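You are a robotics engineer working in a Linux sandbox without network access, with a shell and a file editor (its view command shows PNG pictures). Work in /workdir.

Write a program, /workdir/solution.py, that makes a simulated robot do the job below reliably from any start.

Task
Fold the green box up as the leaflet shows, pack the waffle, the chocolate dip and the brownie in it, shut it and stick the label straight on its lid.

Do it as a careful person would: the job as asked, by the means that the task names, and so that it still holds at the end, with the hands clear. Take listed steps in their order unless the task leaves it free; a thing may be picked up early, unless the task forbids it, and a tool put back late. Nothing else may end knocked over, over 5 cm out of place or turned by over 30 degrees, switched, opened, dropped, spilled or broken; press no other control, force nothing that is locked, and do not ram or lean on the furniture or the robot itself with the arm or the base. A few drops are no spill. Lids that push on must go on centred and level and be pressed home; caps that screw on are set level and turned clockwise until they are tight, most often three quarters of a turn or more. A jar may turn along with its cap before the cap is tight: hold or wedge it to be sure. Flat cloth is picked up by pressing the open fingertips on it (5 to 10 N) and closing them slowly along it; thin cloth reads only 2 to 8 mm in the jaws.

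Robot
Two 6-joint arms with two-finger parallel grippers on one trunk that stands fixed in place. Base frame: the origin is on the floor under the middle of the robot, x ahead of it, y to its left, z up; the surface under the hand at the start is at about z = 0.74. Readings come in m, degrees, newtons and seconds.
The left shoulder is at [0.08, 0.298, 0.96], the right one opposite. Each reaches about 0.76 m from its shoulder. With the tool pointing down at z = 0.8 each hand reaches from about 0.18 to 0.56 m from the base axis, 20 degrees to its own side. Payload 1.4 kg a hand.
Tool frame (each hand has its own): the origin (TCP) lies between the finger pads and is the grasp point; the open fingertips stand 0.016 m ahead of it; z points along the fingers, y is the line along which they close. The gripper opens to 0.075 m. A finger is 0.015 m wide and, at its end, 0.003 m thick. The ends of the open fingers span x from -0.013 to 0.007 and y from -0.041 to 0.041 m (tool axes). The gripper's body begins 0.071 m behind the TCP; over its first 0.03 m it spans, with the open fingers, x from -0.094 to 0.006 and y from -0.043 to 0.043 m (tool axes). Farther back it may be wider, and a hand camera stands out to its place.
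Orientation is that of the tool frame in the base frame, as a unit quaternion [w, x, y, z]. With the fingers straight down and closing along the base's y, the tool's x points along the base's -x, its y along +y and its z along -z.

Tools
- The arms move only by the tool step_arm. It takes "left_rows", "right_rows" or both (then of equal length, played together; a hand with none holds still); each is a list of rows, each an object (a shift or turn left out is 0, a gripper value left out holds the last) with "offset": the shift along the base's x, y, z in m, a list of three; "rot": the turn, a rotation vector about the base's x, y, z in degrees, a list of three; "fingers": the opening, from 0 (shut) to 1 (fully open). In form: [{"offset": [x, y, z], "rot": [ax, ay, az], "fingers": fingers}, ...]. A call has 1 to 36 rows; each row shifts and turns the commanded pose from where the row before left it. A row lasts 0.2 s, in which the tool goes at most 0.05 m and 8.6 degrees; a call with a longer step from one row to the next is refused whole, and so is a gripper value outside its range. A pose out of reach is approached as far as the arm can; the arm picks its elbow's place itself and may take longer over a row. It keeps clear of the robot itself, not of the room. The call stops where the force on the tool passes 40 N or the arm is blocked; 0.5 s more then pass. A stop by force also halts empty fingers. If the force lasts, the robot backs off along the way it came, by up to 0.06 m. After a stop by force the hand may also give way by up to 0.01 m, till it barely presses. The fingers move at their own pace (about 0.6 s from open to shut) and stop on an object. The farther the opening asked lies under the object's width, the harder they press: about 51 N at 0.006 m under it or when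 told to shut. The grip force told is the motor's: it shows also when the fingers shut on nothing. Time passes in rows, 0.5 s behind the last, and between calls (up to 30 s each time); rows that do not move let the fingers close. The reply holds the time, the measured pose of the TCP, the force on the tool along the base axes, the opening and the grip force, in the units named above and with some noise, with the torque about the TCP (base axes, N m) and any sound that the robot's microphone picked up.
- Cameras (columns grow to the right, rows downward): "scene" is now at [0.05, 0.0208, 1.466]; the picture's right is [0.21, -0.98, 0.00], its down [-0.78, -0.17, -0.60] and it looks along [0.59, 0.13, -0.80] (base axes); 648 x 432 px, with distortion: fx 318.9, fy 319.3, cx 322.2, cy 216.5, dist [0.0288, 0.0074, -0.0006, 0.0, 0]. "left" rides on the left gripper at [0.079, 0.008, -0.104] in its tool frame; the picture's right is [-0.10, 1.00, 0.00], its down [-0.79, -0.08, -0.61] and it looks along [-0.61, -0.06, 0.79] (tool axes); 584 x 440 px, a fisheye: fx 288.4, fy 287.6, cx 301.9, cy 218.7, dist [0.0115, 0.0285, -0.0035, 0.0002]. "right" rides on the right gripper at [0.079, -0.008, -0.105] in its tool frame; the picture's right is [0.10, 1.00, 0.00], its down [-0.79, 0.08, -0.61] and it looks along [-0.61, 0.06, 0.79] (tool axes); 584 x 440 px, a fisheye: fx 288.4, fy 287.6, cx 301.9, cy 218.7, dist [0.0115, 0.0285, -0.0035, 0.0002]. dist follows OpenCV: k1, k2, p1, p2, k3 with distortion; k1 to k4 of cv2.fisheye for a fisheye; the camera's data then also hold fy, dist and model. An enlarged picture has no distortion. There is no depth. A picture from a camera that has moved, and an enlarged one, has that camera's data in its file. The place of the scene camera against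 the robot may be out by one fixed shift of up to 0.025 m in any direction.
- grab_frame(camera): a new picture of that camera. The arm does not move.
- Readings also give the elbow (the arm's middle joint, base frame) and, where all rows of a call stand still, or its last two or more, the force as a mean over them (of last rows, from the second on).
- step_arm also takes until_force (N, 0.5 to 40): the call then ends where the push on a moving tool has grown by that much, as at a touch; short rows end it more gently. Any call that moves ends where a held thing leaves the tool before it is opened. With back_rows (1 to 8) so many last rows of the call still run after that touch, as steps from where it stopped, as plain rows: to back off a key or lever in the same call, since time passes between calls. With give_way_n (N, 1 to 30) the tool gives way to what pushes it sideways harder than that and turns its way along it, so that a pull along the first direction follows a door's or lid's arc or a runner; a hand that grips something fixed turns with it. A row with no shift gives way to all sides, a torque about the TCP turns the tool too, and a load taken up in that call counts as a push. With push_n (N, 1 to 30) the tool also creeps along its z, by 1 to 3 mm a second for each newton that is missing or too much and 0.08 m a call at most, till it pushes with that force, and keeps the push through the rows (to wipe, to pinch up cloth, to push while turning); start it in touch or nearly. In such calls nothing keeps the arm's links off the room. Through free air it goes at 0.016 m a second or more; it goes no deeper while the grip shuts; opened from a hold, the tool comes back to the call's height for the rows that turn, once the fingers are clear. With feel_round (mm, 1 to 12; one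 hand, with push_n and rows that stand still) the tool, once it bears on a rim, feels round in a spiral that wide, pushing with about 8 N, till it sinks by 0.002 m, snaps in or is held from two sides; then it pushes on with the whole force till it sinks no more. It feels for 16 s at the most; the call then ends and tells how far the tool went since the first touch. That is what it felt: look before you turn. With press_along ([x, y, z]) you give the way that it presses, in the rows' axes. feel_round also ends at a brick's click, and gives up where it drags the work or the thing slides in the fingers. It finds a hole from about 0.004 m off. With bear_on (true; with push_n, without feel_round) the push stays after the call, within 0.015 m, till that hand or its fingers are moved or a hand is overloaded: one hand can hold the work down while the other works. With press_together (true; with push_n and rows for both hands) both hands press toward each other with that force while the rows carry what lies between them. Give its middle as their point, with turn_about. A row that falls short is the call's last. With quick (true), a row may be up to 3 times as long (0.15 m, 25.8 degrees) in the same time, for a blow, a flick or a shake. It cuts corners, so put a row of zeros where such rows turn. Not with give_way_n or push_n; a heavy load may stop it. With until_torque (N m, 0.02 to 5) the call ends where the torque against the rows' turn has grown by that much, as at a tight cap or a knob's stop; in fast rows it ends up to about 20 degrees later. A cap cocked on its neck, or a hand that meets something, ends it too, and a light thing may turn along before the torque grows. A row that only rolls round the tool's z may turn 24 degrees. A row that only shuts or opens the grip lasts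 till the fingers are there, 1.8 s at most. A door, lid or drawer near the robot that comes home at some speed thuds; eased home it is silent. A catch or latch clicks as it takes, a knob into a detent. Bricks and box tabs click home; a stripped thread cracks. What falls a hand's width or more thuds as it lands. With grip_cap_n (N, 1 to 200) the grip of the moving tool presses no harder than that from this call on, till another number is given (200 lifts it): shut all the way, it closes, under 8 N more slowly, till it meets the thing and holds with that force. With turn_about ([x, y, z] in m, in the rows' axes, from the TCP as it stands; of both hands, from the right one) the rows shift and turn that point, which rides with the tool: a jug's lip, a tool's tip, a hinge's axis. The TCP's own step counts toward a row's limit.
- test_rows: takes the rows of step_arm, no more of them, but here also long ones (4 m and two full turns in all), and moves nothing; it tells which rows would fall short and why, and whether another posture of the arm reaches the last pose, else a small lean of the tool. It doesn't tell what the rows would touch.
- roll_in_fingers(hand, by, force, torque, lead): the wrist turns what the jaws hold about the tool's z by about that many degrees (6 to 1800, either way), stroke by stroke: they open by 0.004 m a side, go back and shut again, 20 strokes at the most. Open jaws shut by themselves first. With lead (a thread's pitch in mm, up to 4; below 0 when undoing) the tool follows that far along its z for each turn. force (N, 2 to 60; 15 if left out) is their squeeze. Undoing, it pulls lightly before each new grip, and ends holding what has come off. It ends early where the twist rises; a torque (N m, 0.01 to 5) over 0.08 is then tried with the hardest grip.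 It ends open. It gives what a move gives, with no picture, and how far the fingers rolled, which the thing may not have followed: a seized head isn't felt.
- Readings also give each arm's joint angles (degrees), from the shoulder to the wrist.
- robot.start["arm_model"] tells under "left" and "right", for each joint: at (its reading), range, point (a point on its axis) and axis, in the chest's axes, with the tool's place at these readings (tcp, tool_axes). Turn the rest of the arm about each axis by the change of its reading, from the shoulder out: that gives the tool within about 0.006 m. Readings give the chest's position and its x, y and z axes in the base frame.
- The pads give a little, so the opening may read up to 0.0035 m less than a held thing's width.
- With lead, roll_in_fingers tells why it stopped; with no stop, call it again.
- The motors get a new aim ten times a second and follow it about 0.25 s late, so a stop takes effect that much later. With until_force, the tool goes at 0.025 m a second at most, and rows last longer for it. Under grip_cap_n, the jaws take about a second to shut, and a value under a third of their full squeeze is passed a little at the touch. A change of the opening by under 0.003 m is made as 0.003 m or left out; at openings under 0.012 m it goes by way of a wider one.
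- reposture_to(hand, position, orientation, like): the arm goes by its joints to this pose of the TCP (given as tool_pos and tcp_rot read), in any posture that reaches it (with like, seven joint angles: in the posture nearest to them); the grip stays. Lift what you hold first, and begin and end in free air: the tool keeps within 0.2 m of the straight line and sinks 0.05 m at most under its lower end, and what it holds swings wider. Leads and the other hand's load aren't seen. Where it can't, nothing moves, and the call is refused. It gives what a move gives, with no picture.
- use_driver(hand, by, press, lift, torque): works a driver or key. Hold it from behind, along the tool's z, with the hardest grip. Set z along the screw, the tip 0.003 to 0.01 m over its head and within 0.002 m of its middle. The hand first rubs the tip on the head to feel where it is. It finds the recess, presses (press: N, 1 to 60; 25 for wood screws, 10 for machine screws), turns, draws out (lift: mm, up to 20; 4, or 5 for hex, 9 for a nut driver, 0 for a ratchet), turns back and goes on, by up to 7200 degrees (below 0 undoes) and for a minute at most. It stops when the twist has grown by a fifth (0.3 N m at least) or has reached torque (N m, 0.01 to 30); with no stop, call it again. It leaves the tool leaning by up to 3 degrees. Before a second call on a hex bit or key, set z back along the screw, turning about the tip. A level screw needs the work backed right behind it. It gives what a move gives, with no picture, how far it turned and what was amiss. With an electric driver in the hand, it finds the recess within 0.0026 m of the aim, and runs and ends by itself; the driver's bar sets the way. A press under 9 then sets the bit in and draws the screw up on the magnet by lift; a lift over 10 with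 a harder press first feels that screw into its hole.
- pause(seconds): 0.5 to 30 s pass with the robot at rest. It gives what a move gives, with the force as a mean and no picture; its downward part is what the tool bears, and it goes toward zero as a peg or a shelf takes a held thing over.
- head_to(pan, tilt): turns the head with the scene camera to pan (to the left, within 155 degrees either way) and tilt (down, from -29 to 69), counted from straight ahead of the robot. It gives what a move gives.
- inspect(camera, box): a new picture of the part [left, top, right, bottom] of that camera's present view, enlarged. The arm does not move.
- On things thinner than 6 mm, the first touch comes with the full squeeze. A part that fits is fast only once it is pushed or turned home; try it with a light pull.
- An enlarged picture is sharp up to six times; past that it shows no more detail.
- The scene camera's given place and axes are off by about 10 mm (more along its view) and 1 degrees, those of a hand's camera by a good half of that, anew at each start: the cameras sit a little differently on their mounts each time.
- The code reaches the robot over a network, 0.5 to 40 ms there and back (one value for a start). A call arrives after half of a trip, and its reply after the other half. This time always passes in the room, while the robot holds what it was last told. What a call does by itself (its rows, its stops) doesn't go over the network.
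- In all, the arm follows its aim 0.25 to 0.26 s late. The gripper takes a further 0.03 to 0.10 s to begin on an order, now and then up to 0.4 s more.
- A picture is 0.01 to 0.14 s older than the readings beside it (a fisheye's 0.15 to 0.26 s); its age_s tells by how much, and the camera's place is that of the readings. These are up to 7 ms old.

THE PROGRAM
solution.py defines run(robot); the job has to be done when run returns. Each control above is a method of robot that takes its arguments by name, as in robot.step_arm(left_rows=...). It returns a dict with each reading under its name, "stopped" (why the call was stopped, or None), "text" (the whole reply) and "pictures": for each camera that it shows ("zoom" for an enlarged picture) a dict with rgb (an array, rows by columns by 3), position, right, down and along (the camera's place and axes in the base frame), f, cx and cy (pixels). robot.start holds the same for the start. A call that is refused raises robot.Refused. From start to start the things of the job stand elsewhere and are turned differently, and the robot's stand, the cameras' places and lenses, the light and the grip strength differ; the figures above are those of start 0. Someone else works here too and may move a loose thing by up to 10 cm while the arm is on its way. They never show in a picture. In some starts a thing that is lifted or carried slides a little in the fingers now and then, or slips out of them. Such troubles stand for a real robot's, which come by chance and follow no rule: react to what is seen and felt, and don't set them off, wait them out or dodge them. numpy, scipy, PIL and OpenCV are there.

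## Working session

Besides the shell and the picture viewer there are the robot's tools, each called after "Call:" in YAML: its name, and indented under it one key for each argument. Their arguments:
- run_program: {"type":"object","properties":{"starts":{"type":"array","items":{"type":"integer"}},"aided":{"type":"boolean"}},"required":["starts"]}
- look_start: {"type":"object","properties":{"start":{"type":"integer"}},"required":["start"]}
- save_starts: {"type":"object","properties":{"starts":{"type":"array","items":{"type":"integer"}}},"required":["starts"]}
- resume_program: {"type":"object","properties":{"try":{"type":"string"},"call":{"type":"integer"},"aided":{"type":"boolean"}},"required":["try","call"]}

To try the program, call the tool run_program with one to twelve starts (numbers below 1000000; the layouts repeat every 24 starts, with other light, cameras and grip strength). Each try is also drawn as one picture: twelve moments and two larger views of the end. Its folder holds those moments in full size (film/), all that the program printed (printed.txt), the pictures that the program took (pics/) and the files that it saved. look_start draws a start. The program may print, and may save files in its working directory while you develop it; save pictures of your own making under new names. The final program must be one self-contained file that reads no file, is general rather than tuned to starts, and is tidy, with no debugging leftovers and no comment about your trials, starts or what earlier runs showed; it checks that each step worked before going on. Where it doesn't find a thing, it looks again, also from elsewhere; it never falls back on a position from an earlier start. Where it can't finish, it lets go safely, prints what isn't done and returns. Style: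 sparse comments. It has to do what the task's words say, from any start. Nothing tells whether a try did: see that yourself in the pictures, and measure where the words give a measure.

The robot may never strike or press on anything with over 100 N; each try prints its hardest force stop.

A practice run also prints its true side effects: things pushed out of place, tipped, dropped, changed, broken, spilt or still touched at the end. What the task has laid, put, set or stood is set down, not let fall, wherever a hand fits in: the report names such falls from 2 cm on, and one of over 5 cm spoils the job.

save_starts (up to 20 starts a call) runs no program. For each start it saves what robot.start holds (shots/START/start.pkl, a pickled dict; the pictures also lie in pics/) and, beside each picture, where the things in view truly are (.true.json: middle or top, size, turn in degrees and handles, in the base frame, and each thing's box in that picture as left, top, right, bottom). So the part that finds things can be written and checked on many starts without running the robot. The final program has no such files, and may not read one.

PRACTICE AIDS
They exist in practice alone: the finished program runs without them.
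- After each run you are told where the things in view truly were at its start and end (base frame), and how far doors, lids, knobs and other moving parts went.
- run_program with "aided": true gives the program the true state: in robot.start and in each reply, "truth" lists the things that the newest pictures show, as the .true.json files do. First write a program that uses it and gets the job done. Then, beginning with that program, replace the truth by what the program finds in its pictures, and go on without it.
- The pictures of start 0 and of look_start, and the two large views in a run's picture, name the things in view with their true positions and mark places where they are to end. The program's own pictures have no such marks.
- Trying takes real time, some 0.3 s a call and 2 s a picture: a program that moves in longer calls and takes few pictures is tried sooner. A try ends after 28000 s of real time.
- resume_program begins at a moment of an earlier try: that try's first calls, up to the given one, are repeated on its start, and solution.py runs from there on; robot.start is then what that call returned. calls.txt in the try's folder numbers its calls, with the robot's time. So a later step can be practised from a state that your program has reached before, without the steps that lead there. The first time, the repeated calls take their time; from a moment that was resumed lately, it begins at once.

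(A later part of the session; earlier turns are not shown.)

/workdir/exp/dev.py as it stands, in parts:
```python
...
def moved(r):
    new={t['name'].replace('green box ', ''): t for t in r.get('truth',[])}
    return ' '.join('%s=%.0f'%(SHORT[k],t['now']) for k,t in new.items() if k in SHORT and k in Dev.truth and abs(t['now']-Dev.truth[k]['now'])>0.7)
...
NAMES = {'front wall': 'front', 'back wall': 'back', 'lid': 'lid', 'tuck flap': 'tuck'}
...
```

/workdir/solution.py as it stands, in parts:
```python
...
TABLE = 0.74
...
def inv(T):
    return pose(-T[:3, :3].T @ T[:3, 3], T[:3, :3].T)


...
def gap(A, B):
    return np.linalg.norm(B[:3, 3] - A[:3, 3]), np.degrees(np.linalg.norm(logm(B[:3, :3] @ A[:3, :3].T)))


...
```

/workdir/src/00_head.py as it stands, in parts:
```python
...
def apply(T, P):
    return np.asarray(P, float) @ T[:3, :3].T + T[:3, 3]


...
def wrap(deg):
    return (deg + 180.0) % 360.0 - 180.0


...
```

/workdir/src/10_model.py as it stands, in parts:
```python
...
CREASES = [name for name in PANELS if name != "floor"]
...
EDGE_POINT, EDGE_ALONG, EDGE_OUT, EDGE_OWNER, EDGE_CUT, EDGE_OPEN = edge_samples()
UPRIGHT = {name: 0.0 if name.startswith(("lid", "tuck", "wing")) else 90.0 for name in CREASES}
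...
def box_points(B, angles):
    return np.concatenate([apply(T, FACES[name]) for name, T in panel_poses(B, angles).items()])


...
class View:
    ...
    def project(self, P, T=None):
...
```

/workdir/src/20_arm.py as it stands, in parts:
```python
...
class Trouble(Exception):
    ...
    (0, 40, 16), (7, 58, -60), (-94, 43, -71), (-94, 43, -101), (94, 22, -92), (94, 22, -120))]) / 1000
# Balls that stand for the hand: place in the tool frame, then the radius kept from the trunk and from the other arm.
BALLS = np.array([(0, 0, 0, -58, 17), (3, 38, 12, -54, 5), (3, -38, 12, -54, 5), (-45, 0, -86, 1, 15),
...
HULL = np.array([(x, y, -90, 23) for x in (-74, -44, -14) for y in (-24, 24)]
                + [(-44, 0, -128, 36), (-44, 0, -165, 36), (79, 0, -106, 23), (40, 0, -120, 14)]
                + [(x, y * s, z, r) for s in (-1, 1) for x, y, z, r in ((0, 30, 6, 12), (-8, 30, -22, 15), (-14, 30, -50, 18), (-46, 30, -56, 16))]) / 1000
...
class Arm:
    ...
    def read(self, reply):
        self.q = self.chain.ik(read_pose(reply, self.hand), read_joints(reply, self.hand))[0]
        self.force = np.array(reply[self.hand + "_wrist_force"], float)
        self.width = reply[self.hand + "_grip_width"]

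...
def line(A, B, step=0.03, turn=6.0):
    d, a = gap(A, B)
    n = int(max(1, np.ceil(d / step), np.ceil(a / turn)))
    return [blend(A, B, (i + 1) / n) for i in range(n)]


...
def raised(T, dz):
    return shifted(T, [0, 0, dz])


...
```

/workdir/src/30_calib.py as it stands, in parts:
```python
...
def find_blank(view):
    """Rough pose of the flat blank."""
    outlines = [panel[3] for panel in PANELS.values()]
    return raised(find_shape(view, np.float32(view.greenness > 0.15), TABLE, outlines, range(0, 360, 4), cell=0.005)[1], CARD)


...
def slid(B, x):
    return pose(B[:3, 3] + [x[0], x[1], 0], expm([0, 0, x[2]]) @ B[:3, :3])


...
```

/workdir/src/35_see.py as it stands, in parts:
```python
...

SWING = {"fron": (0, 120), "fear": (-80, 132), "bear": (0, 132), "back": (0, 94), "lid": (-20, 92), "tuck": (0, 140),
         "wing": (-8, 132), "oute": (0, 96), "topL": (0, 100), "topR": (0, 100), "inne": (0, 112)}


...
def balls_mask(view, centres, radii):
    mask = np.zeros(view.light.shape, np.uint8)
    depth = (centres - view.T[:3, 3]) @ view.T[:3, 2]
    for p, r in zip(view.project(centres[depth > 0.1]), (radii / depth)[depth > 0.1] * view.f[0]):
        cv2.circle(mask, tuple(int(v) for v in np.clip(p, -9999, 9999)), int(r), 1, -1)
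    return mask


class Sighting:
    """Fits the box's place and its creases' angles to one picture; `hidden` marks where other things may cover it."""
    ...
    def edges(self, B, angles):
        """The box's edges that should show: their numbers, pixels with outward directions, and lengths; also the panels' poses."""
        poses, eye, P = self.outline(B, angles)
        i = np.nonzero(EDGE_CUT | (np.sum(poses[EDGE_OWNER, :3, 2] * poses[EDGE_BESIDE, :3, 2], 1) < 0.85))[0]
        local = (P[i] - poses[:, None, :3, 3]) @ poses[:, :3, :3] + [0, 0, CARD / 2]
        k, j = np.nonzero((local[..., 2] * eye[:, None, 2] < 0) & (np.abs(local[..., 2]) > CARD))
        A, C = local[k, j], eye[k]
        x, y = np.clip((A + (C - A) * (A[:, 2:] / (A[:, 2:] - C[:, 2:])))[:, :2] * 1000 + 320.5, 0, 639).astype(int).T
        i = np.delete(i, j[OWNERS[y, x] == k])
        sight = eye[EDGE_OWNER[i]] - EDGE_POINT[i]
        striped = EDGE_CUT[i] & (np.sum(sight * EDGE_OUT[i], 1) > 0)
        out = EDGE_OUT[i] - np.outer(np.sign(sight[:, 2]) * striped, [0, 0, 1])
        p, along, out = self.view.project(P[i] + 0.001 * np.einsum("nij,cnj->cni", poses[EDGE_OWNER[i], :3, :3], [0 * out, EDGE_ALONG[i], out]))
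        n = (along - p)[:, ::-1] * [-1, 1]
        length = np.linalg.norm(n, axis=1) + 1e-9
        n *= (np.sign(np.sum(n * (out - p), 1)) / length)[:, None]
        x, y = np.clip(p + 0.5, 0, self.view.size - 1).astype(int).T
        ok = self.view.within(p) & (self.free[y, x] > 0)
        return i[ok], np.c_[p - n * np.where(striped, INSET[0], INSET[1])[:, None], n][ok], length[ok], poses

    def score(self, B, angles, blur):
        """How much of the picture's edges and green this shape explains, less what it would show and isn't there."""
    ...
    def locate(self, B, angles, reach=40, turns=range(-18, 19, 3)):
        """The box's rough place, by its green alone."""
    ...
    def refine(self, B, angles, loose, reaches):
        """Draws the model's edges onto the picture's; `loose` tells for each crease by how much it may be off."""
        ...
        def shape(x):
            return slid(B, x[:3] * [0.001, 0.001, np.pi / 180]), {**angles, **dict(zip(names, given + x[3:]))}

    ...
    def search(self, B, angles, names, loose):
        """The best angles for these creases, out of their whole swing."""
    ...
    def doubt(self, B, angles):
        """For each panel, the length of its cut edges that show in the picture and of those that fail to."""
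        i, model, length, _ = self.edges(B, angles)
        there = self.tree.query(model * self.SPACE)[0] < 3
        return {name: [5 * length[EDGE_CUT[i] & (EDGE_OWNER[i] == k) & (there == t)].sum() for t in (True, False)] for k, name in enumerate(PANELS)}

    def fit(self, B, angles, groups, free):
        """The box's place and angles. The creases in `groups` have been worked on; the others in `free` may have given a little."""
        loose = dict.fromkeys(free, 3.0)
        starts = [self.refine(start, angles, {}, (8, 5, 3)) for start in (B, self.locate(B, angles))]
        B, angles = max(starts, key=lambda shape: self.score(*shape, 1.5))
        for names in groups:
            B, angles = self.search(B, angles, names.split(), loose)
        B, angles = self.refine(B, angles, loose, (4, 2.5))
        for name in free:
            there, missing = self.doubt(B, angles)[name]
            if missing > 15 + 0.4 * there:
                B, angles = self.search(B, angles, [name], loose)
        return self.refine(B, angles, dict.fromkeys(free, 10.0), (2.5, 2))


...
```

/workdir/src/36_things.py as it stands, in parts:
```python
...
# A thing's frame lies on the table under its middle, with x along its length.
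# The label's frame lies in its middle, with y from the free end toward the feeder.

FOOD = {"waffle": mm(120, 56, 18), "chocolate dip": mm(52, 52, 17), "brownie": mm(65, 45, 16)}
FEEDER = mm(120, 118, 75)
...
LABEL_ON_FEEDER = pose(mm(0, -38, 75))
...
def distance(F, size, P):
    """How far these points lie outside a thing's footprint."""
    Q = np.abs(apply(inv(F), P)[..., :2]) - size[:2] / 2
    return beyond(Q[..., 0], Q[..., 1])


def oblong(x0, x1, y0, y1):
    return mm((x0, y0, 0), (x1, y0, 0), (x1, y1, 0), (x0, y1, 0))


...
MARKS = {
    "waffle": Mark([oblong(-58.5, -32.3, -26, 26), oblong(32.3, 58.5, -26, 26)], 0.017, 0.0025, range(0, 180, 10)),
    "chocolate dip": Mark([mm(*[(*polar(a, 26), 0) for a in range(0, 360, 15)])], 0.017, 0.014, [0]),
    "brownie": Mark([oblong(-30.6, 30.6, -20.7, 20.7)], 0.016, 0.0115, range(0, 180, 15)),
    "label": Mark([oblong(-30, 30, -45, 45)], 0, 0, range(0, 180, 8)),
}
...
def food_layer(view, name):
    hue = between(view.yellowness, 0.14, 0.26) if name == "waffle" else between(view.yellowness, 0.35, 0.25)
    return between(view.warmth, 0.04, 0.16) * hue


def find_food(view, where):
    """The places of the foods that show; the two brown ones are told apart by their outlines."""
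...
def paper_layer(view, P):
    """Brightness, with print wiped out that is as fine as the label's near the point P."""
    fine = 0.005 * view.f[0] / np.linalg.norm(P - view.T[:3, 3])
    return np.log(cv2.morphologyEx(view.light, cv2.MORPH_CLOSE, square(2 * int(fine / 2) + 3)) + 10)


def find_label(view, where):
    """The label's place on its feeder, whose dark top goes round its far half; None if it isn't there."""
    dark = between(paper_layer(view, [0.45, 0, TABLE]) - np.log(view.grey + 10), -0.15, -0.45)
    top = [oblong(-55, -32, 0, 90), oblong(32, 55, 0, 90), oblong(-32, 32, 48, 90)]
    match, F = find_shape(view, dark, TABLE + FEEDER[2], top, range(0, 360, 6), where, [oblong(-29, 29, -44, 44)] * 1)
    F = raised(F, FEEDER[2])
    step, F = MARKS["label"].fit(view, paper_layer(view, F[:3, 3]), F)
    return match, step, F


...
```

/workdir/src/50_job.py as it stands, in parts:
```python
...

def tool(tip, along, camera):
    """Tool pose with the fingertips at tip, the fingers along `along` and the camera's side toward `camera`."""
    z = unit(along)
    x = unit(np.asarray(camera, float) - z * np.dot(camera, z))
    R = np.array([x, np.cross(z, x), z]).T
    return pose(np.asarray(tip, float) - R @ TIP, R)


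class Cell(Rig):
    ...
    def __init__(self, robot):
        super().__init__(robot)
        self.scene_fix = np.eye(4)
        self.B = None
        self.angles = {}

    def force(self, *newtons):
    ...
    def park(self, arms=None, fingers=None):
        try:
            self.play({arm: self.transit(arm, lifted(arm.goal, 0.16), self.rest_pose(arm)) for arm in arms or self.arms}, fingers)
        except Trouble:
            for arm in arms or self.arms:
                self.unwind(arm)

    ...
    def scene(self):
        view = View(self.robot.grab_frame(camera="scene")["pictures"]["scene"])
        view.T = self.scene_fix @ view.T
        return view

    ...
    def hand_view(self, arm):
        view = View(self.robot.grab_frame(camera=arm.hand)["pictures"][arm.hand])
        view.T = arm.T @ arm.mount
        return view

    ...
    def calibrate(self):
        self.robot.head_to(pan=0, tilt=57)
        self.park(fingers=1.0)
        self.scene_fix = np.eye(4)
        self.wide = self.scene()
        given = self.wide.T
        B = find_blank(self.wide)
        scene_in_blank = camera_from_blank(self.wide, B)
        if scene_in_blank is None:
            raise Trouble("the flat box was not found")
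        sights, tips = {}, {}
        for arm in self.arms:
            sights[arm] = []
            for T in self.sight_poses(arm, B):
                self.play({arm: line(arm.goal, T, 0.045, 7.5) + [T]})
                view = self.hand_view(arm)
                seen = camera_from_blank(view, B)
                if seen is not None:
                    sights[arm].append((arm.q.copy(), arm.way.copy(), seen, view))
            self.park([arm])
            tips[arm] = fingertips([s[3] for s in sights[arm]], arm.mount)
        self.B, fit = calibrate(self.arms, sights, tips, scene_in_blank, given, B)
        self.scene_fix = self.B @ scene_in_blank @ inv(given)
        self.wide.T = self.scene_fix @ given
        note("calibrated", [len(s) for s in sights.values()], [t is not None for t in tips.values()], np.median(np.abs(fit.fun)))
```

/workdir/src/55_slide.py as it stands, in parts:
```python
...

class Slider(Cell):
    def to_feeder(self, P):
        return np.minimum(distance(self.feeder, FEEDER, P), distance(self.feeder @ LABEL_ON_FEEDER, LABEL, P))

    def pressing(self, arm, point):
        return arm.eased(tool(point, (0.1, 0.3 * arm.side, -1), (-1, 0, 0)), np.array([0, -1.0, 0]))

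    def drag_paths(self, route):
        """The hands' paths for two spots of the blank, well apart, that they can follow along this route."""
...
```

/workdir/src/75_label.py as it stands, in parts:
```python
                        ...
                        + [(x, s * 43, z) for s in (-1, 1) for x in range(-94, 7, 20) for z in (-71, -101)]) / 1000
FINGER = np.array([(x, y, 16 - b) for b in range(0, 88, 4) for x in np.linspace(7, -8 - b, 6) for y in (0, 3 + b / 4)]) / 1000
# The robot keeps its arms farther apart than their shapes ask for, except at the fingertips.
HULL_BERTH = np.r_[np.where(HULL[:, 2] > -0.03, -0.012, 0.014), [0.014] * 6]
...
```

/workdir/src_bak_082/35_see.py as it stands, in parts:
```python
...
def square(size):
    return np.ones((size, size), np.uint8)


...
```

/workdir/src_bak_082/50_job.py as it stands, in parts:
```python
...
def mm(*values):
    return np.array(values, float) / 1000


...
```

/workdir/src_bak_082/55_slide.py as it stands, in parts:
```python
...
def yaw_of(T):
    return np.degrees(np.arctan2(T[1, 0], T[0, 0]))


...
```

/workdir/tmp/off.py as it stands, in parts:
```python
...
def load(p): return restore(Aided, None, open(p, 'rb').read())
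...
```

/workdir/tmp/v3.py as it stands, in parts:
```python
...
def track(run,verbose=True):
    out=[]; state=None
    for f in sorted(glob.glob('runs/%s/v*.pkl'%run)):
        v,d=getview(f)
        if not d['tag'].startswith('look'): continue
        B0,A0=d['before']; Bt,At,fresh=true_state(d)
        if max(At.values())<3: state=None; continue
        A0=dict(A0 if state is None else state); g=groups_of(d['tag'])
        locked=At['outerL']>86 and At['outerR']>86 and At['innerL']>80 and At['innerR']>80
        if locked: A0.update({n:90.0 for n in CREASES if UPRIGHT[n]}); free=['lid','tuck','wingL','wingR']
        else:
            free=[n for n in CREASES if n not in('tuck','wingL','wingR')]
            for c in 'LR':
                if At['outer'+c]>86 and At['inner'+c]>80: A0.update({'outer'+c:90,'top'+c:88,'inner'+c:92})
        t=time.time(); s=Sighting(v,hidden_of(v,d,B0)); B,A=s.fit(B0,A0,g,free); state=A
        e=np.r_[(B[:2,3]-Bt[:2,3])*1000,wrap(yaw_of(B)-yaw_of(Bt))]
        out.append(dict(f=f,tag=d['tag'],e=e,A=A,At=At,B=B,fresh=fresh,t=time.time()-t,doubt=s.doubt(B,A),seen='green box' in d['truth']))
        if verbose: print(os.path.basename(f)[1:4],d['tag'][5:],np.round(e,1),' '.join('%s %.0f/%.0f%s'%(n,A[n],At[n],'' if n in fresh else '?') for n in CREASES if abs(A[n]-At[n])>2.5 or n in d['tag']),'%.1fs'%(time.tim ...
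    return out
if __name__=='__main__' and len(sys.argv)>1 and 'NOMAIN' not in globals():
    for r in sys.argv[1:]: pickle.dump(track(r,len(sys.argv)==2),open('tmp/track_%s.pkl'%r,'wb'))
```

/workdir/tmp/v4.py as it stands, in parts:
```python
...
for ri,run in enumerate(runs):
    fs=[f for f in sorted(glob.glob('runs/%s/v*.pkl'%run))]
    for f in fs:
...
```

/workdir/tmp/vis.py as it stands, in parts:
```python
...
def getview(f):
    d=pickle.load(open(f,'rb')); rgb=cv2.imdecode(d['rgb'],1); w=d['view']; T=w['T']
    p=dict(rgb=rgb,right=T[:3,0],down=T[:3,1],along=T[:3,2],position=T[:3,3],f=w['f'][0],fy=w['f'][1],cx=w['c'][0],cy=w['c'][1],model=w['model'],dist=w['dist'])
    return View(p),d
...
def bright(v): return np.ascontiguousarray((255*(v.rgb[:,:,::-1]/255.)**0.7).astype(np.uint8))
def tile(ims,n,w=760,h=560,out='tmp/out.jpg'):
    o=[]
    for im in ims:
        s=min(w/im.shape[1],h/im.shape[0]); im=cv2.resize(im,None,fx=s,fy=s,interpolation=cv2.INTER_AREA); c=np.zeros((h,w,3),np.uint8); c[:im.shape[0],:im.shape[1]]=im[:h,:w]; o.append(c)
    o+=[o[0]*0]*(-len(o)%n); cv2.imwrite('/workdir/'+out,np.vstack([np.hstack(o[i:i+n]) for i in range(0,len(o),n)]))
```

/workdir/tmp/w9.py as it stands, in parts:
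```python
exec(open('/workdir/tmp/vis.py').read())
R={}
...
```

```bash
cd /workdir && python3 - <<'E'
p='src/35_see.py'; s=open(p).read()
a=s.index("    def fit(self, B, angles, groups, free):")
s=s[:a]+'''    def fit(self, B, angles, groups, locked):
        """The box's place and angles. The creases in `groups` have been worked on; other bent ones may have given a little."""
        free = [name for name in CREASES if name not in locked and (abs(angles[name]) > 6 or name in " ".join(groups))]
        loose = dict.fromkeys(free, 3.0)
        starts = [self.refine(start, angles, {}, (8, 5, 3)) for start in (B, self.locate(B, angles))]
        B, angles = max(starts, key=lambda shape: self.score(*shape, 1.5))
        for names in groups:
            B, angles = self.search(B, angles, names.split(), loose)
        B, angles = self.refine(B, angles, loose, (4, 2.5))
        for name in CREASES:
            there, missing = self.doubt(B, angles)[name]
            if name not in locked and missing > 15 + 0.4 * there:
                loose[name] = 3.0
                B, angles = self.search(B, angles, [name], loose)
        return self.refine(B, angles, {name: 2.0 if name.startswith(("top", "inner")) else 10.0 for name in loose}, (2.5, 2))
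'''
s=s.replace('''

SWING = {''','''
# How far inside the card's edge the green ends, in pixels: where the brown cut shows, and elsewhere.
INSET = 0.8, 0.2
SWING = {''')
s=s.replace("np.where(striped, INSET[0], INSET[1])","np.where(striped, *INSET)")
open(p,'w').write(s)
p='src/36_things.py'; s=open(p).read()
s=s.replace('''range(0, 360, 6), where, [oblong(-29, 29, -44, 44)] * 1)
    F = raised(F, FEEDER[2])
    step, F = MARKS["label"].fit(view, paper_layer(view, F[:3, 3]), F)
    return match, step, F
''','''range(0, 360, 6), where, [oblong(-29, 29, -44, 44)])
    return MARKS["label"].fit(view, paper_layer(view, F[:3, 3]), raised(F, FEEDER[2]))[1] if match > 0.65 else None
''')
open(p,'w').write(s)
p='src/55_slide.py'; s=open(p).read()
s=s.replace("class Slider(Cell):","class Slider(Watcher):")
open(p,'w').write(s)
E
cat > src/52_watch.py <<'E'
# ---------------------------------------------------------------- keeping track of things

MOVES_WITH = {"front": ["front", "fearL", "fearR"], "outerL": ["outerL topL"], "outerR": ["outerR topR"], "lid": ["lid tuck"]}


class Watcher(Cell):
    def hidden(self, view):
        """Where the arms, or food in the box, may cover the box in a scene picture."""
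        centres, radii = [], []
        for arm in self.arms:
            T, P = arm.T, arm.chain.frames(arm.q)[1]
            centres += [apply(T, np.r_[HULL[:, :3], np.linspace(mm(0, 0, -135), mm(75, 0, -112), 5)]),
                        np.linspace(P[4], P[3], 3), np.linspace(P[3], P[2], 9), np.linspace(P[2], P[1], 9)]
            radii += [HULL[:, 3] + 0.012, [0.022] * 5, [0.075] * 3, [0.06] * 18]
        mask = balls_mask(view, np.concatenate(centres), np.concatenate(radii))
        if "outerL" in self.locked:
            cv2.fillConvexPoly(mask, cv2.convexHull(view.project(apply(self.B, mm(*product((-92, 92), (-45, 52), (10, 66))))).astype(np.int32)), 1)
        return mask

    def sight(self, groups):
        """Fits the box to an enlarged picture of it; False if too little of it shows where it should."""
        room = apply(self.B, mm(*product((-200, 200), (-160,), (0,)), *product((-190, 190), (130,), (156,))))
        view = self.zoom(np.r_[box_points(self.B, self.angles), room], 8)
        sighting = Sighting(view, self.hidden(view))
        B, angles = sighting.fit(self.B, self.angles, groups, self.locked)
        there, missing = np.sum(list(sighting.doubt(B, angles).values()), 0)
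        self.trace_sight(view, groups, B, angles, there, missing)
        if there > 40 + 1.5 * missing:
            self.B, self.angles = B, angles
            return True
        return False

    def look(self, *creases):
        """Finds the box's place and shape anew, after these creases have been worked on."""
        groups = [group for name in creases for group in MOVES_WITH.get(name, [name])]
        if self.sight(groups):
            return
        for _ in range(2):
            view, before = self.scene(), self.B
            self.B = Sighting(view, self.hidden(view)).locate(self.B, self.angles, 45, range(-60, 61, 5))
            if self.sight(groups):
                return
            self.B = before
            self.park([arm for arm in self.arms if not arm.load.any()])
        raise Trouble("the box can't be made out")

    def look_flat(self):
        self.B = find_blank(self.scene())
        self.look()

    def on_table(self, P):
        return (P[..., 0] > self.table_front) & (P[..., 0] < 0.9) & (P[..., 1] < self.table_left) & (P[..., 1] > -0.58)

    def views(self):
        """Scene pictures: the usual one first, then, if more are asked for, with the head turned."""
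        yield self.scene()
        try:
            for pan in (25, -25):
                self.robot.head_to(pan=pan, tilt=HEAD_TILT - 5)
                yield self.scene()
        finally:
            self.robot.head_to(pan=0, tilt=HEAD_TILT)

    def survey(self):
        """Finds the box, the label on its feeder, and the food that lies outside the box."""
        def outside(P):
            return self.on_table(P) & ((distance(self.B, mm(206, 123), P) > 0.01) | ("outerL" not in self.locked))

        self.look()
        self.food, label = {}, None
        for view in self.views():
            self.food = {**find_food(view, outside), **self.food}
            label = find_label(view, self.on_table) if label is None else label
            if label is not None and {*self.food, *self.packed} == {*FOOD}:
                break
        self.trace_survey(view, label)
        if label is None:
            raise Trouble("the label is not to be seen on its feeder")
        self.label, self.feeder = label, label @ inv(LABEL_ON_FEEDER)

    def own_fingers(self, arm, view):
        mask = np.zeros(view.light.shape, np.uint8)
        for s in (-1, 1):
            pixels = view.project(apply(arm.T, (FINGER + [0, arm.width / 2, 0]) * [1, s, 1]))
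            cv2.fillConvexPoly(mask, cv2.convexHull(pixels.astype(np.int32)), 1)
        return cv2.dilate(mask, square(13))

    def look_closely(self, name):
        """Places this food anew, as the left hand's camera sees it; False if it isn't there."""
        view = self.hand_view(self.left)
        step, F = MARKS[name].fit(view, food_layer(view, name), self.food[name], self.own_fingers(self.left, view), (0.02, 0.012, 0.006, 0.003))
        self.trace_close(view, name, step, F)
        if step < 0.45 or gap(F, self.food[name])[0] > 0.025:
            return False
        self.food[name] = raised(F, TABLE - F[2, 3])
        return True

    def look_at_label(self, arm):
        view = self.hand_view(arm)
        step, F = MARKS["label"].fit(view, paper_layer(view, self.label[:3, 3]), self.label, self.own_fingers(arm, view), (0.012, 0.006, 0.003, 0.0015))
        self.trace_close(view, "label", step, F)
        if step < 0.2 or gap(F, self.label)[0] > 0.02:
            return False
        self.label = F
        return True
E
python3 - <<'E'
p='/workdir/src/75_label.py'; s=open(p).read()
l='''FINGER = np.array([(x, y, 16 - b) for b in range(0, 88, 4) for x in np.linspace(7, -8 - b, 6) for y in (0, 3 + b / 4)]) / 1000
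'''
s=s.replace(l,'').replace("# The label's frame lies in its middle, with y from the free end toward the feeder.\n","")
open(p,'w').write(s)
p='/workdir/src/20_arm.py'; s=open(p).read()
s=s.replace("# Balls that stand for the hand:",l+"# Balls that stand for the hand:")
open(p,'w').write(s)
p='/workdir/src/50_job.py'; s=open(p).read()
s=s.replace("self.robot.head_to(pan=0, tilt=57)","self.robot.head_to(pan=0, tilt=HEAD_TILT)")
s=s.replace("def tool(tip","HEAD_TILT = 57\n\n\ndef tool(tip",1)
s=s.replace('''        self.angles = {}
''','''        self.angles = dict.fromkeys(CREASES, 0.0)
        self.locked, self.packed, self.food = set(), set(), {}
        self.attempt = 0
''')
open(p,'w').write(s)
E
cat > tmp/x1.py <<'E'
# replay recorded looks through Watcher.sight
exec(open('/workdir/tmp/vis.py').read())
import time
class StubArm:
    def __init__(a,T,w,P): a.T,a.width,a.q=T,w,None; a.chain=a; a.P=P
    def frames(a,q): return a.T,a.P,None
class Replay(Watcher):
    def __init__(j): j.locked=set(); j.angles=dict.fromkeys(CREASES,0.0)
    def zoom(j,*a): return j.v
    def trace_sight(j,v,g,B,A,there,missing): j.last=(B,A,there,missing)
def track(run,verbose):
    j=Replay(); out=[]; fix=np.eye(4)
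    for f in sorted(glob.glob('runs/%s/v*.pkl'%run)):
        v,d=getview(f)
        if not d['tag'].startswith('look'): continue
        j.v=v; j.B=d['before'][0]; j.arms=[StubArm(*a) for a in d['arms']]; At=d['angles']; Bt=d['B']; fresh={n for k,n in NAMES.items() if k in d['truth']}
        if max(At.values())<3: j.B=slid(Bt,[.002,.002,.01])
        for c in 'RL':
            if At['outer'+c]>86 and At['inner'+c]>80 and 'outer'+c not in j.locked:
                new={n for n in CREASES if UPRIGHT[n] and (n[-1]==c or c=='L')}; j.locked|=new; j.angles.update(dict.fromkeys(new,90.0))
        names=[n for n in d['tag'].split()[1:] if n!='tuck' and n not in j.locked]; t=time.time()
        ok=j.sight([g for n in names for g in MOVES_WITH.get(n,[n])]); B,A,there,missing=j.last
        e=np.r_[(B[:2,3]-Bt[:2,3])*1000,wrap(yaw_of(B)-yaw_of(Bt))]
        out.append(dict(f=f,tag=d['tag'],e=e,A=A,At=At,B=B,fresh=fresh,t=time.time()-t,there=there,missing=missing,ok=ok,seen='green box' in d['truth'],locked=set(j.locked)))
        if verbose: print(os.path.basename(f)[1:4],d['tag'][5:],np.round(e,1),' '.join('%s %.0f/%.0f%s'%(n,A[n],At[n],'' if n in fresh else '?') for n in CREASES if (abs(A[n]-At[n])>2.5 and n not in j.locked) or n in d['tag']),'%.0f/%.0f'%(there,missing),'' if ok else 'BAD',flush=True)
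    return out
def draw(v,s,B,A,tag=''):
    i,m,l,_=s.edges(B,A); p=m[:,:2]; lo=np.maximum(p.min(0)-25,0).astype(int); hi=(p.max(0)+25).astype(int); Z=2
    im=cv2.resize(bright(v),None,fx=Z,fy=Z,interpolation=cv2.INTER_CUBIC)
    for q in s.points: im[min(int(q[1]*Z+1),im.shape[0]-1),min(int(q[0]*Z+1),im.shape[1]-1)]=(0,255,255)
    for q,c in zip(m,EDGE_CUT[i]): cv2.line(im,tuple((q[:2]*Z+1).astype(int)),tuple(((q[:2]+2*q[2:])*Z+1).astype(int)),(0,0,255) if c else (255,0,255),1)
    im=np.ascontiguousarray(im[lo[1]*Z:hi[1]*Z,lo[0]*Z:hi[0]*Z]); cv2.putText(im,tag,(5,25),0,0.7,(255,255,0),2); return im
if 'NOMAIN' not in globals():
    for r in sys.argv[1:]: pickle.dump(track(r,len(sys.argv)==2),open('tmp/track_%s.pkl'%r,'wb'))
E
export OMP_NUM_THREADS=1; rm -f tmp/track_*; R=($(cd runs; ls -d 079* 080* 081*)); time (python3 tmp/x1.py ${R[@]:0:13} & python3 tmp/x1.py ${R[@]:13}; wait)
cat > tmp/x2.py <<'E'
import pickle,glob,numpy as np
np.set_printoptions(precision=1,suppress=True,linewidth=200)
O=[o for f in sorted(glob.glob('/workdir/tmp/track_*.pkl')) for o in pickle.load(open(f,'rb'))]
print(len(O),'looks, time',np.mean([o['t'] for o in O]),max(o['t'] for o in O))
for name,sel in(('flat',lambda o:max(o['At'].values())<3),('folding',lambda o:max(o['At'].values())>3 and o['At']['back']<30),('back',lambda o:o['At']['back']>30 and 'outerL' not in o['locked']),('locked',lambda o:'outerL' in o['locked'])):
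    E=np.array([o['e'] for o in O if sel(o) and o['seen']]); print(name,len(E),'mean',E.mean(0),'sd',E.std(0),'max',np.abs(E).max(0))
for n in O[0]['A']:
    E=np.array([o['A'][n]-o['At'][n] for o in O if n in o['fresh'] and n in o['tag'] and n not in o['locked']])
    if len(E): print(n,len(E),np.percentile(E,[0,5,25,50,75,95,100]))
print('ratio',np.percentile([o['missing']/max(o['there'],1) for o in O],[50,90,99,100])*100,'there',np.percentile([o['there'] for o in O],[0,1,10,50]))
for o in O:
    bad=[(n,round(o['A'][n]),round(o['At'][n])) for n in o['A'] if n in o['fresh'] and n not in o['locked'] and abs(o['A'][n]-o['At'][n])>(6 if n in o['tag'] else 12)]
    if bad or not o['ok'] or (o['seen'] and np.abs(o['e']).max()>4): print(o['f'][5:-8],o['tag'],o['e'],bad,'%.0f/%.0f'%(o['there'],o['missing']))
E
python3 tmp/x2.py > tmp/a.txt; wc -l tmp/a.txt; head -75 tmp/a.txt | cut -c1-170
```

```text
141 tmp/a.txt
767 looks, time 0.44347897284655713 2.6340301036834717
flat 111 mean [-1.5 -0.7  0. ] sd [0.6 0.7 0.3] max [2.9 2.3 0.8]
folding 403 mean [-0.6 -1.4  0.2] sd [3.3 2.5 0.9] max [36.  35.1 11.9]
back 69 mean [-1.5  0.   0.2] sd [1.6 2.7 0.5] max [ 7.1 12.5  1.9]
locked 183 mean [-0.7  0.4  0.3] sd [4.5 8.6 2.2] max [ 52.2 115.4  22.9]
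front 93 [-28.7  -1.4  -0.5   0.1   0.9   1.4   1.6]
back 47 [-3.8 -1.5 -0.1  0.3  1.1  1.7  3.9]
lid 3 [-11.4 -10.6  -7.2  -3.    6.1  13.4  15.3]
tuck 1 [-68.9 -68.9 -68.9 -68.9 -68.9 -68.9 -68.9]
fearL 25 [1.1 1.6 2.4 2.8 3.6 4.1 6. ]
bearL 30 [1.2 1.4 1.9 2.4 2.7 7.3 8.9]
outerL 26 [-0.8 -0.7  0.4  1.   1.4  2.6  2.9]
fearR 24 [-2.2 -1.2  3.2  4.   4.9  5.6  5.8]
bearR 25 [ 0.9  1.3  1.5  2.2 12.7 16.4 17.9]
outerR 50 [-4.3 -2.3 -0.9  0.4  1.5  2.4  2.8]
ratio [  5.4  14.4  98.4 505.3] there [ 131.4  412.   680.5 1292. ]
079_start0/v102 look bearL [-1.5 -1.  -0.1] [('bearL', 101, 95)] 1711/18
079_start0/v139 look front [ 26.9 -35.1  10.2] [('front', 33, 62), ('fearL', 63, 10), ('bearL', 77, 95)] 308/902
079_start0/v336 look back [-2.2 -2.  -0.5] [('outerR', 90, 27), ('topR', 90, 27), ('innerR', 90, 6)] 1406/149
079_start13/v306 look bearR [-0.2 -1.5  0.1] [('bearR', 114, 97)] 1269/108
079_start13/v316 look fearR [-0.5 -1.6  0. ] [('bearR', 112, 97)] 1264/123
079_start13/v329 look outerR [-0.3 -0.8 -0. ] [('bearR', 112, 97)] 1244/114
079_start13/v334 look front [-0.9 -0.6  0.1] [('bearR', 111, 97)] 1165/122
079_start13/v381 look outerL [-0.5  0.6  0. ] [('outerR', 90, 25), ('topR', 90, 21), ('innerR', 90, 7)] 1105/62
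079_start16/v312 look back [-1.2 -0.6 -0.7] [('outerR', 90, 20), ('topR', 90, 31), ('innerR', 90, 4)] 1358/52
079_start19/v224 look bearR [-1.2 -2.  -0. ] [('bearR', 114, 96)] 1209/101
079_start19/v233 look fearR [-0.9 -1.6 -0.2] [('bearR', 111, 96)] 1184/119
079_start19/v246 look outerR [-1.1 -1.1 -0.1] [('bearR', 109, 96)] 1179/128
079_start19/v256 look outerR [-0.7 -2.   0.1] [('bearR', 110, 96)] 1144/121
079_start19/v261 look front [-0.8 -1.3 -0. ] [('bearR', 108, 96)] 1115/110
079_start19/v284 look back [-2.  -1.6  0.3] [('bearR', 108, 96)] 1241/63
079_start19/v289 look back bearR [26.1  1.1 -0.1] [('fearL', 53, 92), ('outerL', 47, 32), ('innerL', -7, 7), ('topR', 55, 25)] 642/789
079_start19/v293 look  [-1.8 -1.6  0.4] [('back', 54, 25)] 1072/117
079_start19/v312 look back [-1.8 -2.3  0.1] [('lid', -43, -2), ('outerR', 90, 32), ('topR', 90, 25), ('innerR', 90, 6)] 855/245
079_start19/v336 look outerR [-1.5 -0.3  0.2] [('lid', -43, -1), ('wingL', 11, -2)] 405/444
079_start19/v364 look  [-1.1 -0.1 -0. ] [('wingL', 29, -2)] 624/432
079_start19/v373 look  [-1.2  0.5 -0.1] [('lid', -45, -1), ('wingL', 17, -2)] 513/380
079_start19/v478 look  [-1.7 -0.7  0.1] [('lid', -29, -1), ('wingL', 48, -1)] 400/235
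079_start19/v483 look  [-1.7 -0.8 -0. ] [('lid', -28, -1), ('wingL', 85, -1)] 506/270
079_start19/v496 look wingR [-1.3 -0.9  0.1] [('lid', -31, 0), ('wingL', 86, -1)] 567/155
079_start19/v505 look wingR [-1.6 -0.8 -0.1] [('lid', -30, 0), ('wingL', 87, -1)] 567/148
079_start19/v510 look  [-1.7 -1.   0.2] [('wingL', 30, -1)] 825/276
079_start19/v519 look  [-1.5 -0.3  0.3] [('lid', -27, 0)] 540/243
079_start19/v529 look wingL [-1.5 -0.1  0.2] [('lid', -26, -1), ('wingR', 100, 88)] 455/266
079_start19/v541 look wingL [-1.1  0.1  0.4] [('lid', -20, 0), ('wingR', 100, 88)] 526/181
079_start19/v606 look  [-1.2 -1.1 -0.2] [('wingR', 104, 88)] 593/58
079_start2/v210 look front [ 36.  -31.   11.9] [('front', 42, 61)] 352/762
079_start3/v248 look bearR [-0.9 -1.7 -0.1] [('bearR', 111, 97)] 1185/96
079_start3/v257 look fearR [-1.1 -1.6 -0.2] [('bearR', 111, 97)] 1153/108
079_start3/v270 look outerR [-0.8 -2.9  0.2] [('bearR', 111, 97)] 1090/144
079_start3/v291 look back [ 1.  -2.1  0.6] [('bearR', 105, 93), ('topR', 41, 12), ('innerR', 0, 25)] 1109/74
079_start3/v296 look back bearR [ 0.  -0.5 -0.2] [('topR', 33, 12), ('innerR', 0, 25)] 1587/143
079_start3/v300 look  [-1.6 -0.1 -0.1] [('fearL', 108, 92)] 979/191
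079_start3/v306 look  [-1.6 -0.   0. ] [('fearL', 107, 91)] 977/188
079_start3/v312 look  [-1.5 -0.2  0.1] [('fearL', 110, 91)] 980/213
079_start3/v318 look  [-1.8 -0.8  0.1] [('fearL', 108, 91)] 997/190
079_start6/v293 look back bearR [26.5 -4.1 -0.6] [('front', 134, 92)] 497/879
079_start6/v297 look  [-1.  -1.3  0.5] [('back', 56, 24)] 935/318
079_start6/v316 look back [-1.2 -0.7  0.2] [('lid', 16, -1), ('outerR', 90, 31), ('topR', 90, 25), ('innerR', 90, 1)] 1104/122
079_start6/v339 look outerR [1.2 0.1 0.1] [('lid', 15, -1)] 566/276
079_start9/v141 look front [ 24.4 -18.3   7.6] [('front', 38, 61), ('fearL', 37, 10), ('innerR', 28, 0)] 309/924
079_start9/v276 look back [-1.1 -1.6 -0.8] [('bearR', 90, 102), ('outerR', 90, 20), ('topR', 90, 29), ('innerR', 90, 7)] 1351/190
080_start25/v248 look bearR [-0.2 -1.7  0.2] [('bearR', 112, 96)] 1207/105
080_start25/v257 look fearR [-0.2 -1.6  0.2] [('bearR', 114, 96)] 1191/128
080_start25/v270 look outerR [-0.4 -1.4 -0. ] [('bearR', 113, 96)] 1209/129
080_start25/v280 look outerR [-0.3 -0.4  0. ] [('bearR', 110, 96)] 1196/109
080_start25/v290 look front [-0.2 -0.2  0.1] [('bearR', 109, 96)] 1158/114
080_start25/v300 look front [-0.2 -0.3  0. ] [('bearR', 110, 96)] 1161/97
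080_start25/v308 look front [-0.4 -0.3  0.2] [('bearR', 109, 96)] 1151/95
080_start25/v315 look front [-0.4 -0.3  0.2] [('bearR', 110, 96)] 1131/110
080_start25/v324 look  [ 0.  -0.6  0.2] [('bearR', 110, 96)] 1268/27
080_start25/v341 look back [-1.2  1.1  0.1] [('fearL', 96, 84), ('bearR', 109, 96)] 1167/131
080_start25/v355 look outerR [-0.2  2.4  0.3] [('bearL', 95, 112)] 735/344
080_start25/v381 look outerR [-0.1  0.9  0.7] [('bearR', 109, 90)] 965/70
080_start25/v410 look outerR [1.1 7.7 1.4] [('innerR', 51, 79)] 836/219
real	3m11.224s
user	6m5.656s
sys	0m0.922s
```

```bash
cd /workdir && python3 - <<'E'
p='src/35_see.py'; s=open(p).read()
a=s.index("    def fit(self, B, angles, groups, locked):")
s=s[:a]+'''    def follow(self, B, angles, groups, locked):
        """The shape nearest to this one. The creases in `groups` have been worked on; other bent ones may have given a little."""
        loose = {name: 3.0 for name in CREASES if name not in locked and (abs(angles[name]) > 6 or name in " ".join(groups))}
        B, angles = self.refine(B, angles, {}, (8, 5, 3))
        for names in groups:
            B, angles = self.search(B, angles, names.split(), loose)
        B, angles = self.refine(B, angles, loose, (4, 2.5))
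        for name in CREASES:
            there, missing = self.doubt(B, angles)[name]
            if name not in locked and missing > 15 + 0.4 * there:
                loose[name] = 3.0
                B, angles = self.search(B, angles, [name], loose)
        return self.refine(B, angles, {name: 2.0 if name.startswith(("top", "inner")) else 10.0 for name in loose}, (2.5, 2))

    def fit(self, B, angles, groups, locked):
        """The box's place and angles, and the length of its edges that then show and that fail to."""
        best = self.follow(B, angles, groups, locked)
        for guess in (angles, None, {**angles, **{name: 45.0 for name in " ".join(groups).split()}}, ()):
            there, missing = np.sum(list(self.doubt(*best).values()), 0)
            if missing < 0.15 * there or guess == ():
                return *best, there, missing
            other = self.follow(self.locate(B, guess or best[1]), angles, groups, locked)
            best = max(best, other, key=lambda shape: self.score(*shape, 1.2))
'''
open(p,'w').write(s)
p='src/52_watch.py'; s=open(p).read()
s=s.replace('''        sighting = Sighting(view, self.hidden(view))
        B, angles = sighting.fit(self.B, self.angles, groups, self.locked)
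        there, missing = np.sum(list(sighting.doubt(B, angles).values()), 0)
''','''        B, angles, there, missing = Sighting(view, self.hidden(view)).fit(self.B, self.angles, groups, self.locked)
''')
s=s.replace('''if "outerL" in self.locked:''','''if "front" in self.locked:''').replace('''("outerL" not in self.locked)''','''("front" not in self.locked)''')
open(p,'w').write(s)
p='tmp/x1.py'; s=open(p).read()
s=s.replace("new={n for n in CREASES if UPRIGHT[n] and (n[-1]==c or c=='L')}","new={n for n in CREASES if UPRIGHT[n] and (n[-1]==c or len(j.locked))}")
open(p,'w').write(s)
E
sed -i "s/'outerL' not in o\['locked'\]/'front' not in o['locked']/; s/'outerL' in o\['locked'\]/'front' in o['locked']/" tmp/x2.py
export OMP_NUM_THREADS=1; rm -f tmp/track_*; R=($(cd runs; ls -d 079* 080* 081*)); time (python3 tmp/x1.py ${R[@]:0:13} & python3 tmp/x1.py ${R[@]:13}; wait); python3 tmp/x2.py > tmp/a.txt; wc -l tmp/a.txt; head -16 tmp/a.txt; tail -n +17 tmp/a.txt | grep -v "\] \[('bearR', [0-9]*, 9[0-9])\]" | cut -c1-150
```

```text
123 tmp/a.txt
767 looks, time 0.5441391356143678 8.94842529296875
flat 111 mean [-1.4 -0.7  0. ] sd [0.6 0.7 0.3] max [2.9 2.3 0.8]
folding 403 mean [-0.8 -1.2  0.1] sd [2.  0.8 0.2] max [27.4  5.8  0.7]
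back 81 mean [-0.7 -0.3  0.1] sd [4.8 1.9 0.5] max [38.5  8.5  1.9]
locked 171 mean [0.1 0.2 0.2] sd [9.6 9.2 1.3] max [112.3 116.2  16.2]
front 93 [-1.5 -1.  -0.5  0.2  0.9  1.4  1.6]
back 47 [-63.9  -3.   -0.3   0.3   1.    1.9   3.9]
lid 3 [ 1.8  5.7 21.3 40.8 51.2 59.4 61.5]
tuck 1 [6.4 6.4 6.4 6.4 6.4 6.4 6.4]
fearL 25 [1.1 1.6 2.4 2.8 3.5 4.  4.1]
bearL 30 [1.2 1.4 1.9 2.4 2.7 7.3 8.9]
outerL 26 [-0.9 -0.7  0.4  1.   1.3  2.6  2.9]
fearR 24 [-2.2 -1.2  3.2  4.   4.9  5.6  5.8]
bearR 25 [ 0.9  1.3  1.5  2.2 12.7 16.4 17.9]
outerR 50 [-4.3 -2.6 -1.   0.4  1.4  2.4  2.8]
ratio [  5.3  11.3  57.  625.1] there [  68.9  465.8  695.9 1295.2]
079_start0/v102 look bearL [-1.5 -1.  -0.1] [('bearL', 101, 95)] 1711/18
079_start0/v139 look front [-1.2 -0.  -0.3] [('fearR', 77, 0)] 1194/77
079_start0/v145 look  [-0.9 -0.  -0.3] [('fearR', 83, 0)] 1413/168
079_start19/v289 look back bearR [24.8 -5.8 -0.1] [] 670/773
079_start19/v293 look  [-1.6 -1.7  0.1] [('back', 56, 25)] 1078/113
079_start19/v312 look back [-1.8 -2.   0.1] [('back', 25, 89), ('lid', -42, -2)] 829/252
079_start19/v336 look outerR [-0.9 -1.   0.3] [('lid', 66, -1), ('wingL', 30, -2)] 827/372
079_start3/v291 look back [ 1.9 -2.2  0.7] [('bearR', 105, 93), ('topR', 45, 12), ('innerR', 0, 25)] 1089/92
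079_start3/v296 look back bearR [ 0.1 -0.7 -0.2] [('topR', 34, 12), ('innerR', 0, 25)] 1592/141
079_start3/v300 look  [-1.7 -0.  -0.1] [('fearL', 108, 92), ('bearR', 108, 93)] 974/201
079_start3/v306 look  [-1.6 -0.   0. ] [('fearL', 107, 91), ('bearR', 108, 93)] 973/196
079_start3/v312 look  [-1.5 -0.4  0.1] [('fearL', 110, 91)] 1023/179
079_start3/v318 look  [-1.7 -1.1  0.1] [('fearL', 109, 91)] 993/208
079_start6/v293 look back bearR [27.4  1.8 -0.6] [('front', 134, 92), ('outerL', 42, 28)] 490/868
079_start6/v297 look  [-1.  -1.2  0.4] [('back', 55, 24)] 936/316
079_start6/v316 look back [-1.2 -0.7  0.2] [('back', 79, 90), ('lid', 15, -1)] 1125/105
079_start9/v141 look front [-0.7 -0.2  0.1] [('fearR', 84, 0)] 1165/111
079_start9/v147 look  [-0.4 -0.5  0.1] [('fearR', 86, 0)] 1423/156
079_start9/v276 look back [-1.1 -1.5 -0.8] [('innerR', 32, 7)] 1452/71
079_start9/v301 look outerL [-2.  -0.5 -0.7] [('topR', 41, 28), ('innerR', 33, 7)] 875/213
079_start9/v324 look outerL [-1.9 -0.7 -0.8] [('topR', 41, 28), ('innerR', 33, 7)] 880/197
079_start9/v347 look outerL [-1.9 -0.8 -0.8] [('topR', 41, 28), ('innerR', 34, 7)] 898/208
079_start9/v370 look outerL [-1.8 -0.5 -0.5] [('topR', 42, 28), ('innerR', 34, 7)] 925/175
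080_start25/v341 look back [-1.2  1.1  0.1] [('fearL', 96, 84), ('bearR', 109, 96)] 1167/131
080_start25/v355 look outerR [-0.5  1.   0.4] [('fearL', 97, 83), ('bearL', 95, 112)] 1011/102
080_start25/v410 look outerR [1.1 7.7 1.4] [('innerR', 64, 79)] 839/202
080_start25/v435 look outerR [0.8 3.5 1.4] [('fearL', 93, 78), ('bearR', -4, 90)] 954/289
080_start30/v171 look  [ 0.3 -2.1  0.1] [('bearL', 107, 94)] 1796/165
080_start30/v180 look  [ 0.2 -0.6  0.2] [('bearL', 107, 94)] 1348/128
080_start37/v468 look back bearL [38.5  8.5  0.2] [('outerL', 45, 30), ('topL', 10, 26)] 647/959
080_start37/v479 look  [-8.  -4.9  0.3] [('fearL', 63, 92), ('outerL', 46, 30)] 839/573
080_start37/v491 look  [-7.9 -1.5 -0.4] [] 828/560
080_start37/v503 look  [12.2  4.3 -0.1] [('topL', 38, 25)] 640/820
080_start37/v512 look  [-0.9 -1.4 -0.5] [('back', 69, 31)] 973/273
080_start37/v530 look back [-1.6  0.5  0.5] [('wingL', -24, 0)] 1126/50
080_start38/v150 look bearL [-1.   0.1  0.1] [('bearL', 104, 96)] 1602/100
080_start38/v345 look outerR [-0.9 -0.4  0.2] [('bearL', 97, 119), ('bearR', 114, 94)] 1266/135
080_start38/v358 look outerR [-1.  -0.3  0.3] [('bearL', 97, 113), ('bearR', 107, 91)] 1342/119
080_start38/v385 look outerR [-0.2 -0.5  0.2] [('bearL', 97, 118), ('bearR', 115, 90)] 1213/137
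080_start38/v410 look outerR [-0.9 -0.1  0.4] [('bearL', 97, 112), ('bearR', 114, 90)] 1102/87
080_start47/v678 look lid tuck [112.3 116.2  16.2] [('lid', 69, 8), ('tuck', 104, 98)] 69/431
080_start47/v690 look lid [ 52.5 -26.9   0.7] [('lid', 52, 11), ('tuck', 8, 98)] 272/309
080_start47/v714 look lid [ 1.  -4.2 -0.2] [] 546/158
081_start32/v265 look back [-0.1  0.1  0.2] [('innerL', 25, 6)] 1230/262
081_start35/v142 look front [-1.3 -0.6  0.4] [('bearL', 108, 93), ('fearR', 94, 0)] 1318/184
081_start35/v168 look  [-0.9 -0.8  0.2] [('bearL', 108, 93)] 1543/88
081_start35/v350 look back [2.4 0.2 0.5] [('front', 61, 80)] 1120/224
081_start45/v222 look outerR [-0.9 -1.1 -0.3] [('topL', 37, 24)] 1285/134
081_start45/v282 look back [-1.7 -1.4  0.1] [('innerL', -11, 6)] 1269/96
081_start45/v284 look back [-2.  -1.2 -0. ] [('outerL', 32, 16), ('innerL', -11, 6)] 1239/166
081_start45/v289 look back bearL [-2.7 -2.   0.1] [('innerL', -7, 6)] 1687/85
081_start49/v328 look back [-0.2  0.9  0.3] [('innerL', 32, 5)] 1259/153
081_start53/v276 look back [-1.7 -0.6  0.2] [('fearL', 95, 83)] 1310/136
081_start62/v151 look bearL [-1.   0.7 -0.1] [('bearL', 104, 96)] 1588/80
real	3m46.786s
user	7m22.649s
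sys	0m0.846s
```

```bash
cd /workdir && cat > tmp/x3.py <<'E'
NOMAIN=1
exec(open('/workdir/tmp/x1.py').read())
ims=[]
for a in sys.argv[1:]:
    r,c=a.split(':'); o=next(o for o in pickle.load(open('tmp/track_%s.pkl'%r,'rb')) if '/v%03d'%int(c) in o['f'])
    v,d=getview(o['f']); j=Replay(); j.arms=[StubArm(*x) for x in d['arms']]; j.B=o['B']; j.locked=o['locked']
    ims.append(draw(v,Sighting(v,j.hidden(v)),o['B'],o['A'],a)); print(a,' '.join('%s %.0f/%.0f'%(n,o['A'][n],o['At'][n]) for n in CREASES if abs(o['A'][n])+abs(o['At'][n])>5))
tile(ims,3 if len(ims)>4 else 2,*((640,560) if len(ims)>4 else (900,700)))
E
python3 tmp/x3.py 079_start0:139 079_start19:289 081_start35:142 080_start25:248 081_start35:350 080_start37:468
```

```text
079_start0:139 front 63/62 fearL 12/10 bearL 103/95 fearR 77/0
079_start19:289 front 124/90 back -9/25 tuck 93/0 fearL 87/92 bearL 96/96 outerL 39/32 topL 25/29 innerL -4/7 fearR 90/91 bearR 98/96 outerR 31/46 topR 31/25 innerR 1/6
081_start35:142 front 63/62 fearL 12/10 bearL 108/93 fearR 94/0
080_start25:248 front 83/82 fearL 92/92 bearL 95/94 outerL 24/32 topL 29/27 fearR -46/-43 bearR 112/96
081_start35:350 front 61/80 back 86/82 fearL 95/93 bearL 98/91 outerL 24/28 topL 33/27 fearR 92/90 bearR 97/97 outerR 30/33 topR 30/24
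080_start37:468 front 62/85 back 5/31 lid -21/-1 fearL 82/92 bearL 72/94 wingL -5/0 outerL 45/30 topL 10/26 innerL -4/6 fearR 78/91 bearR 78/97 outerR 43/36 topR 18/22 innerR -4/8
```

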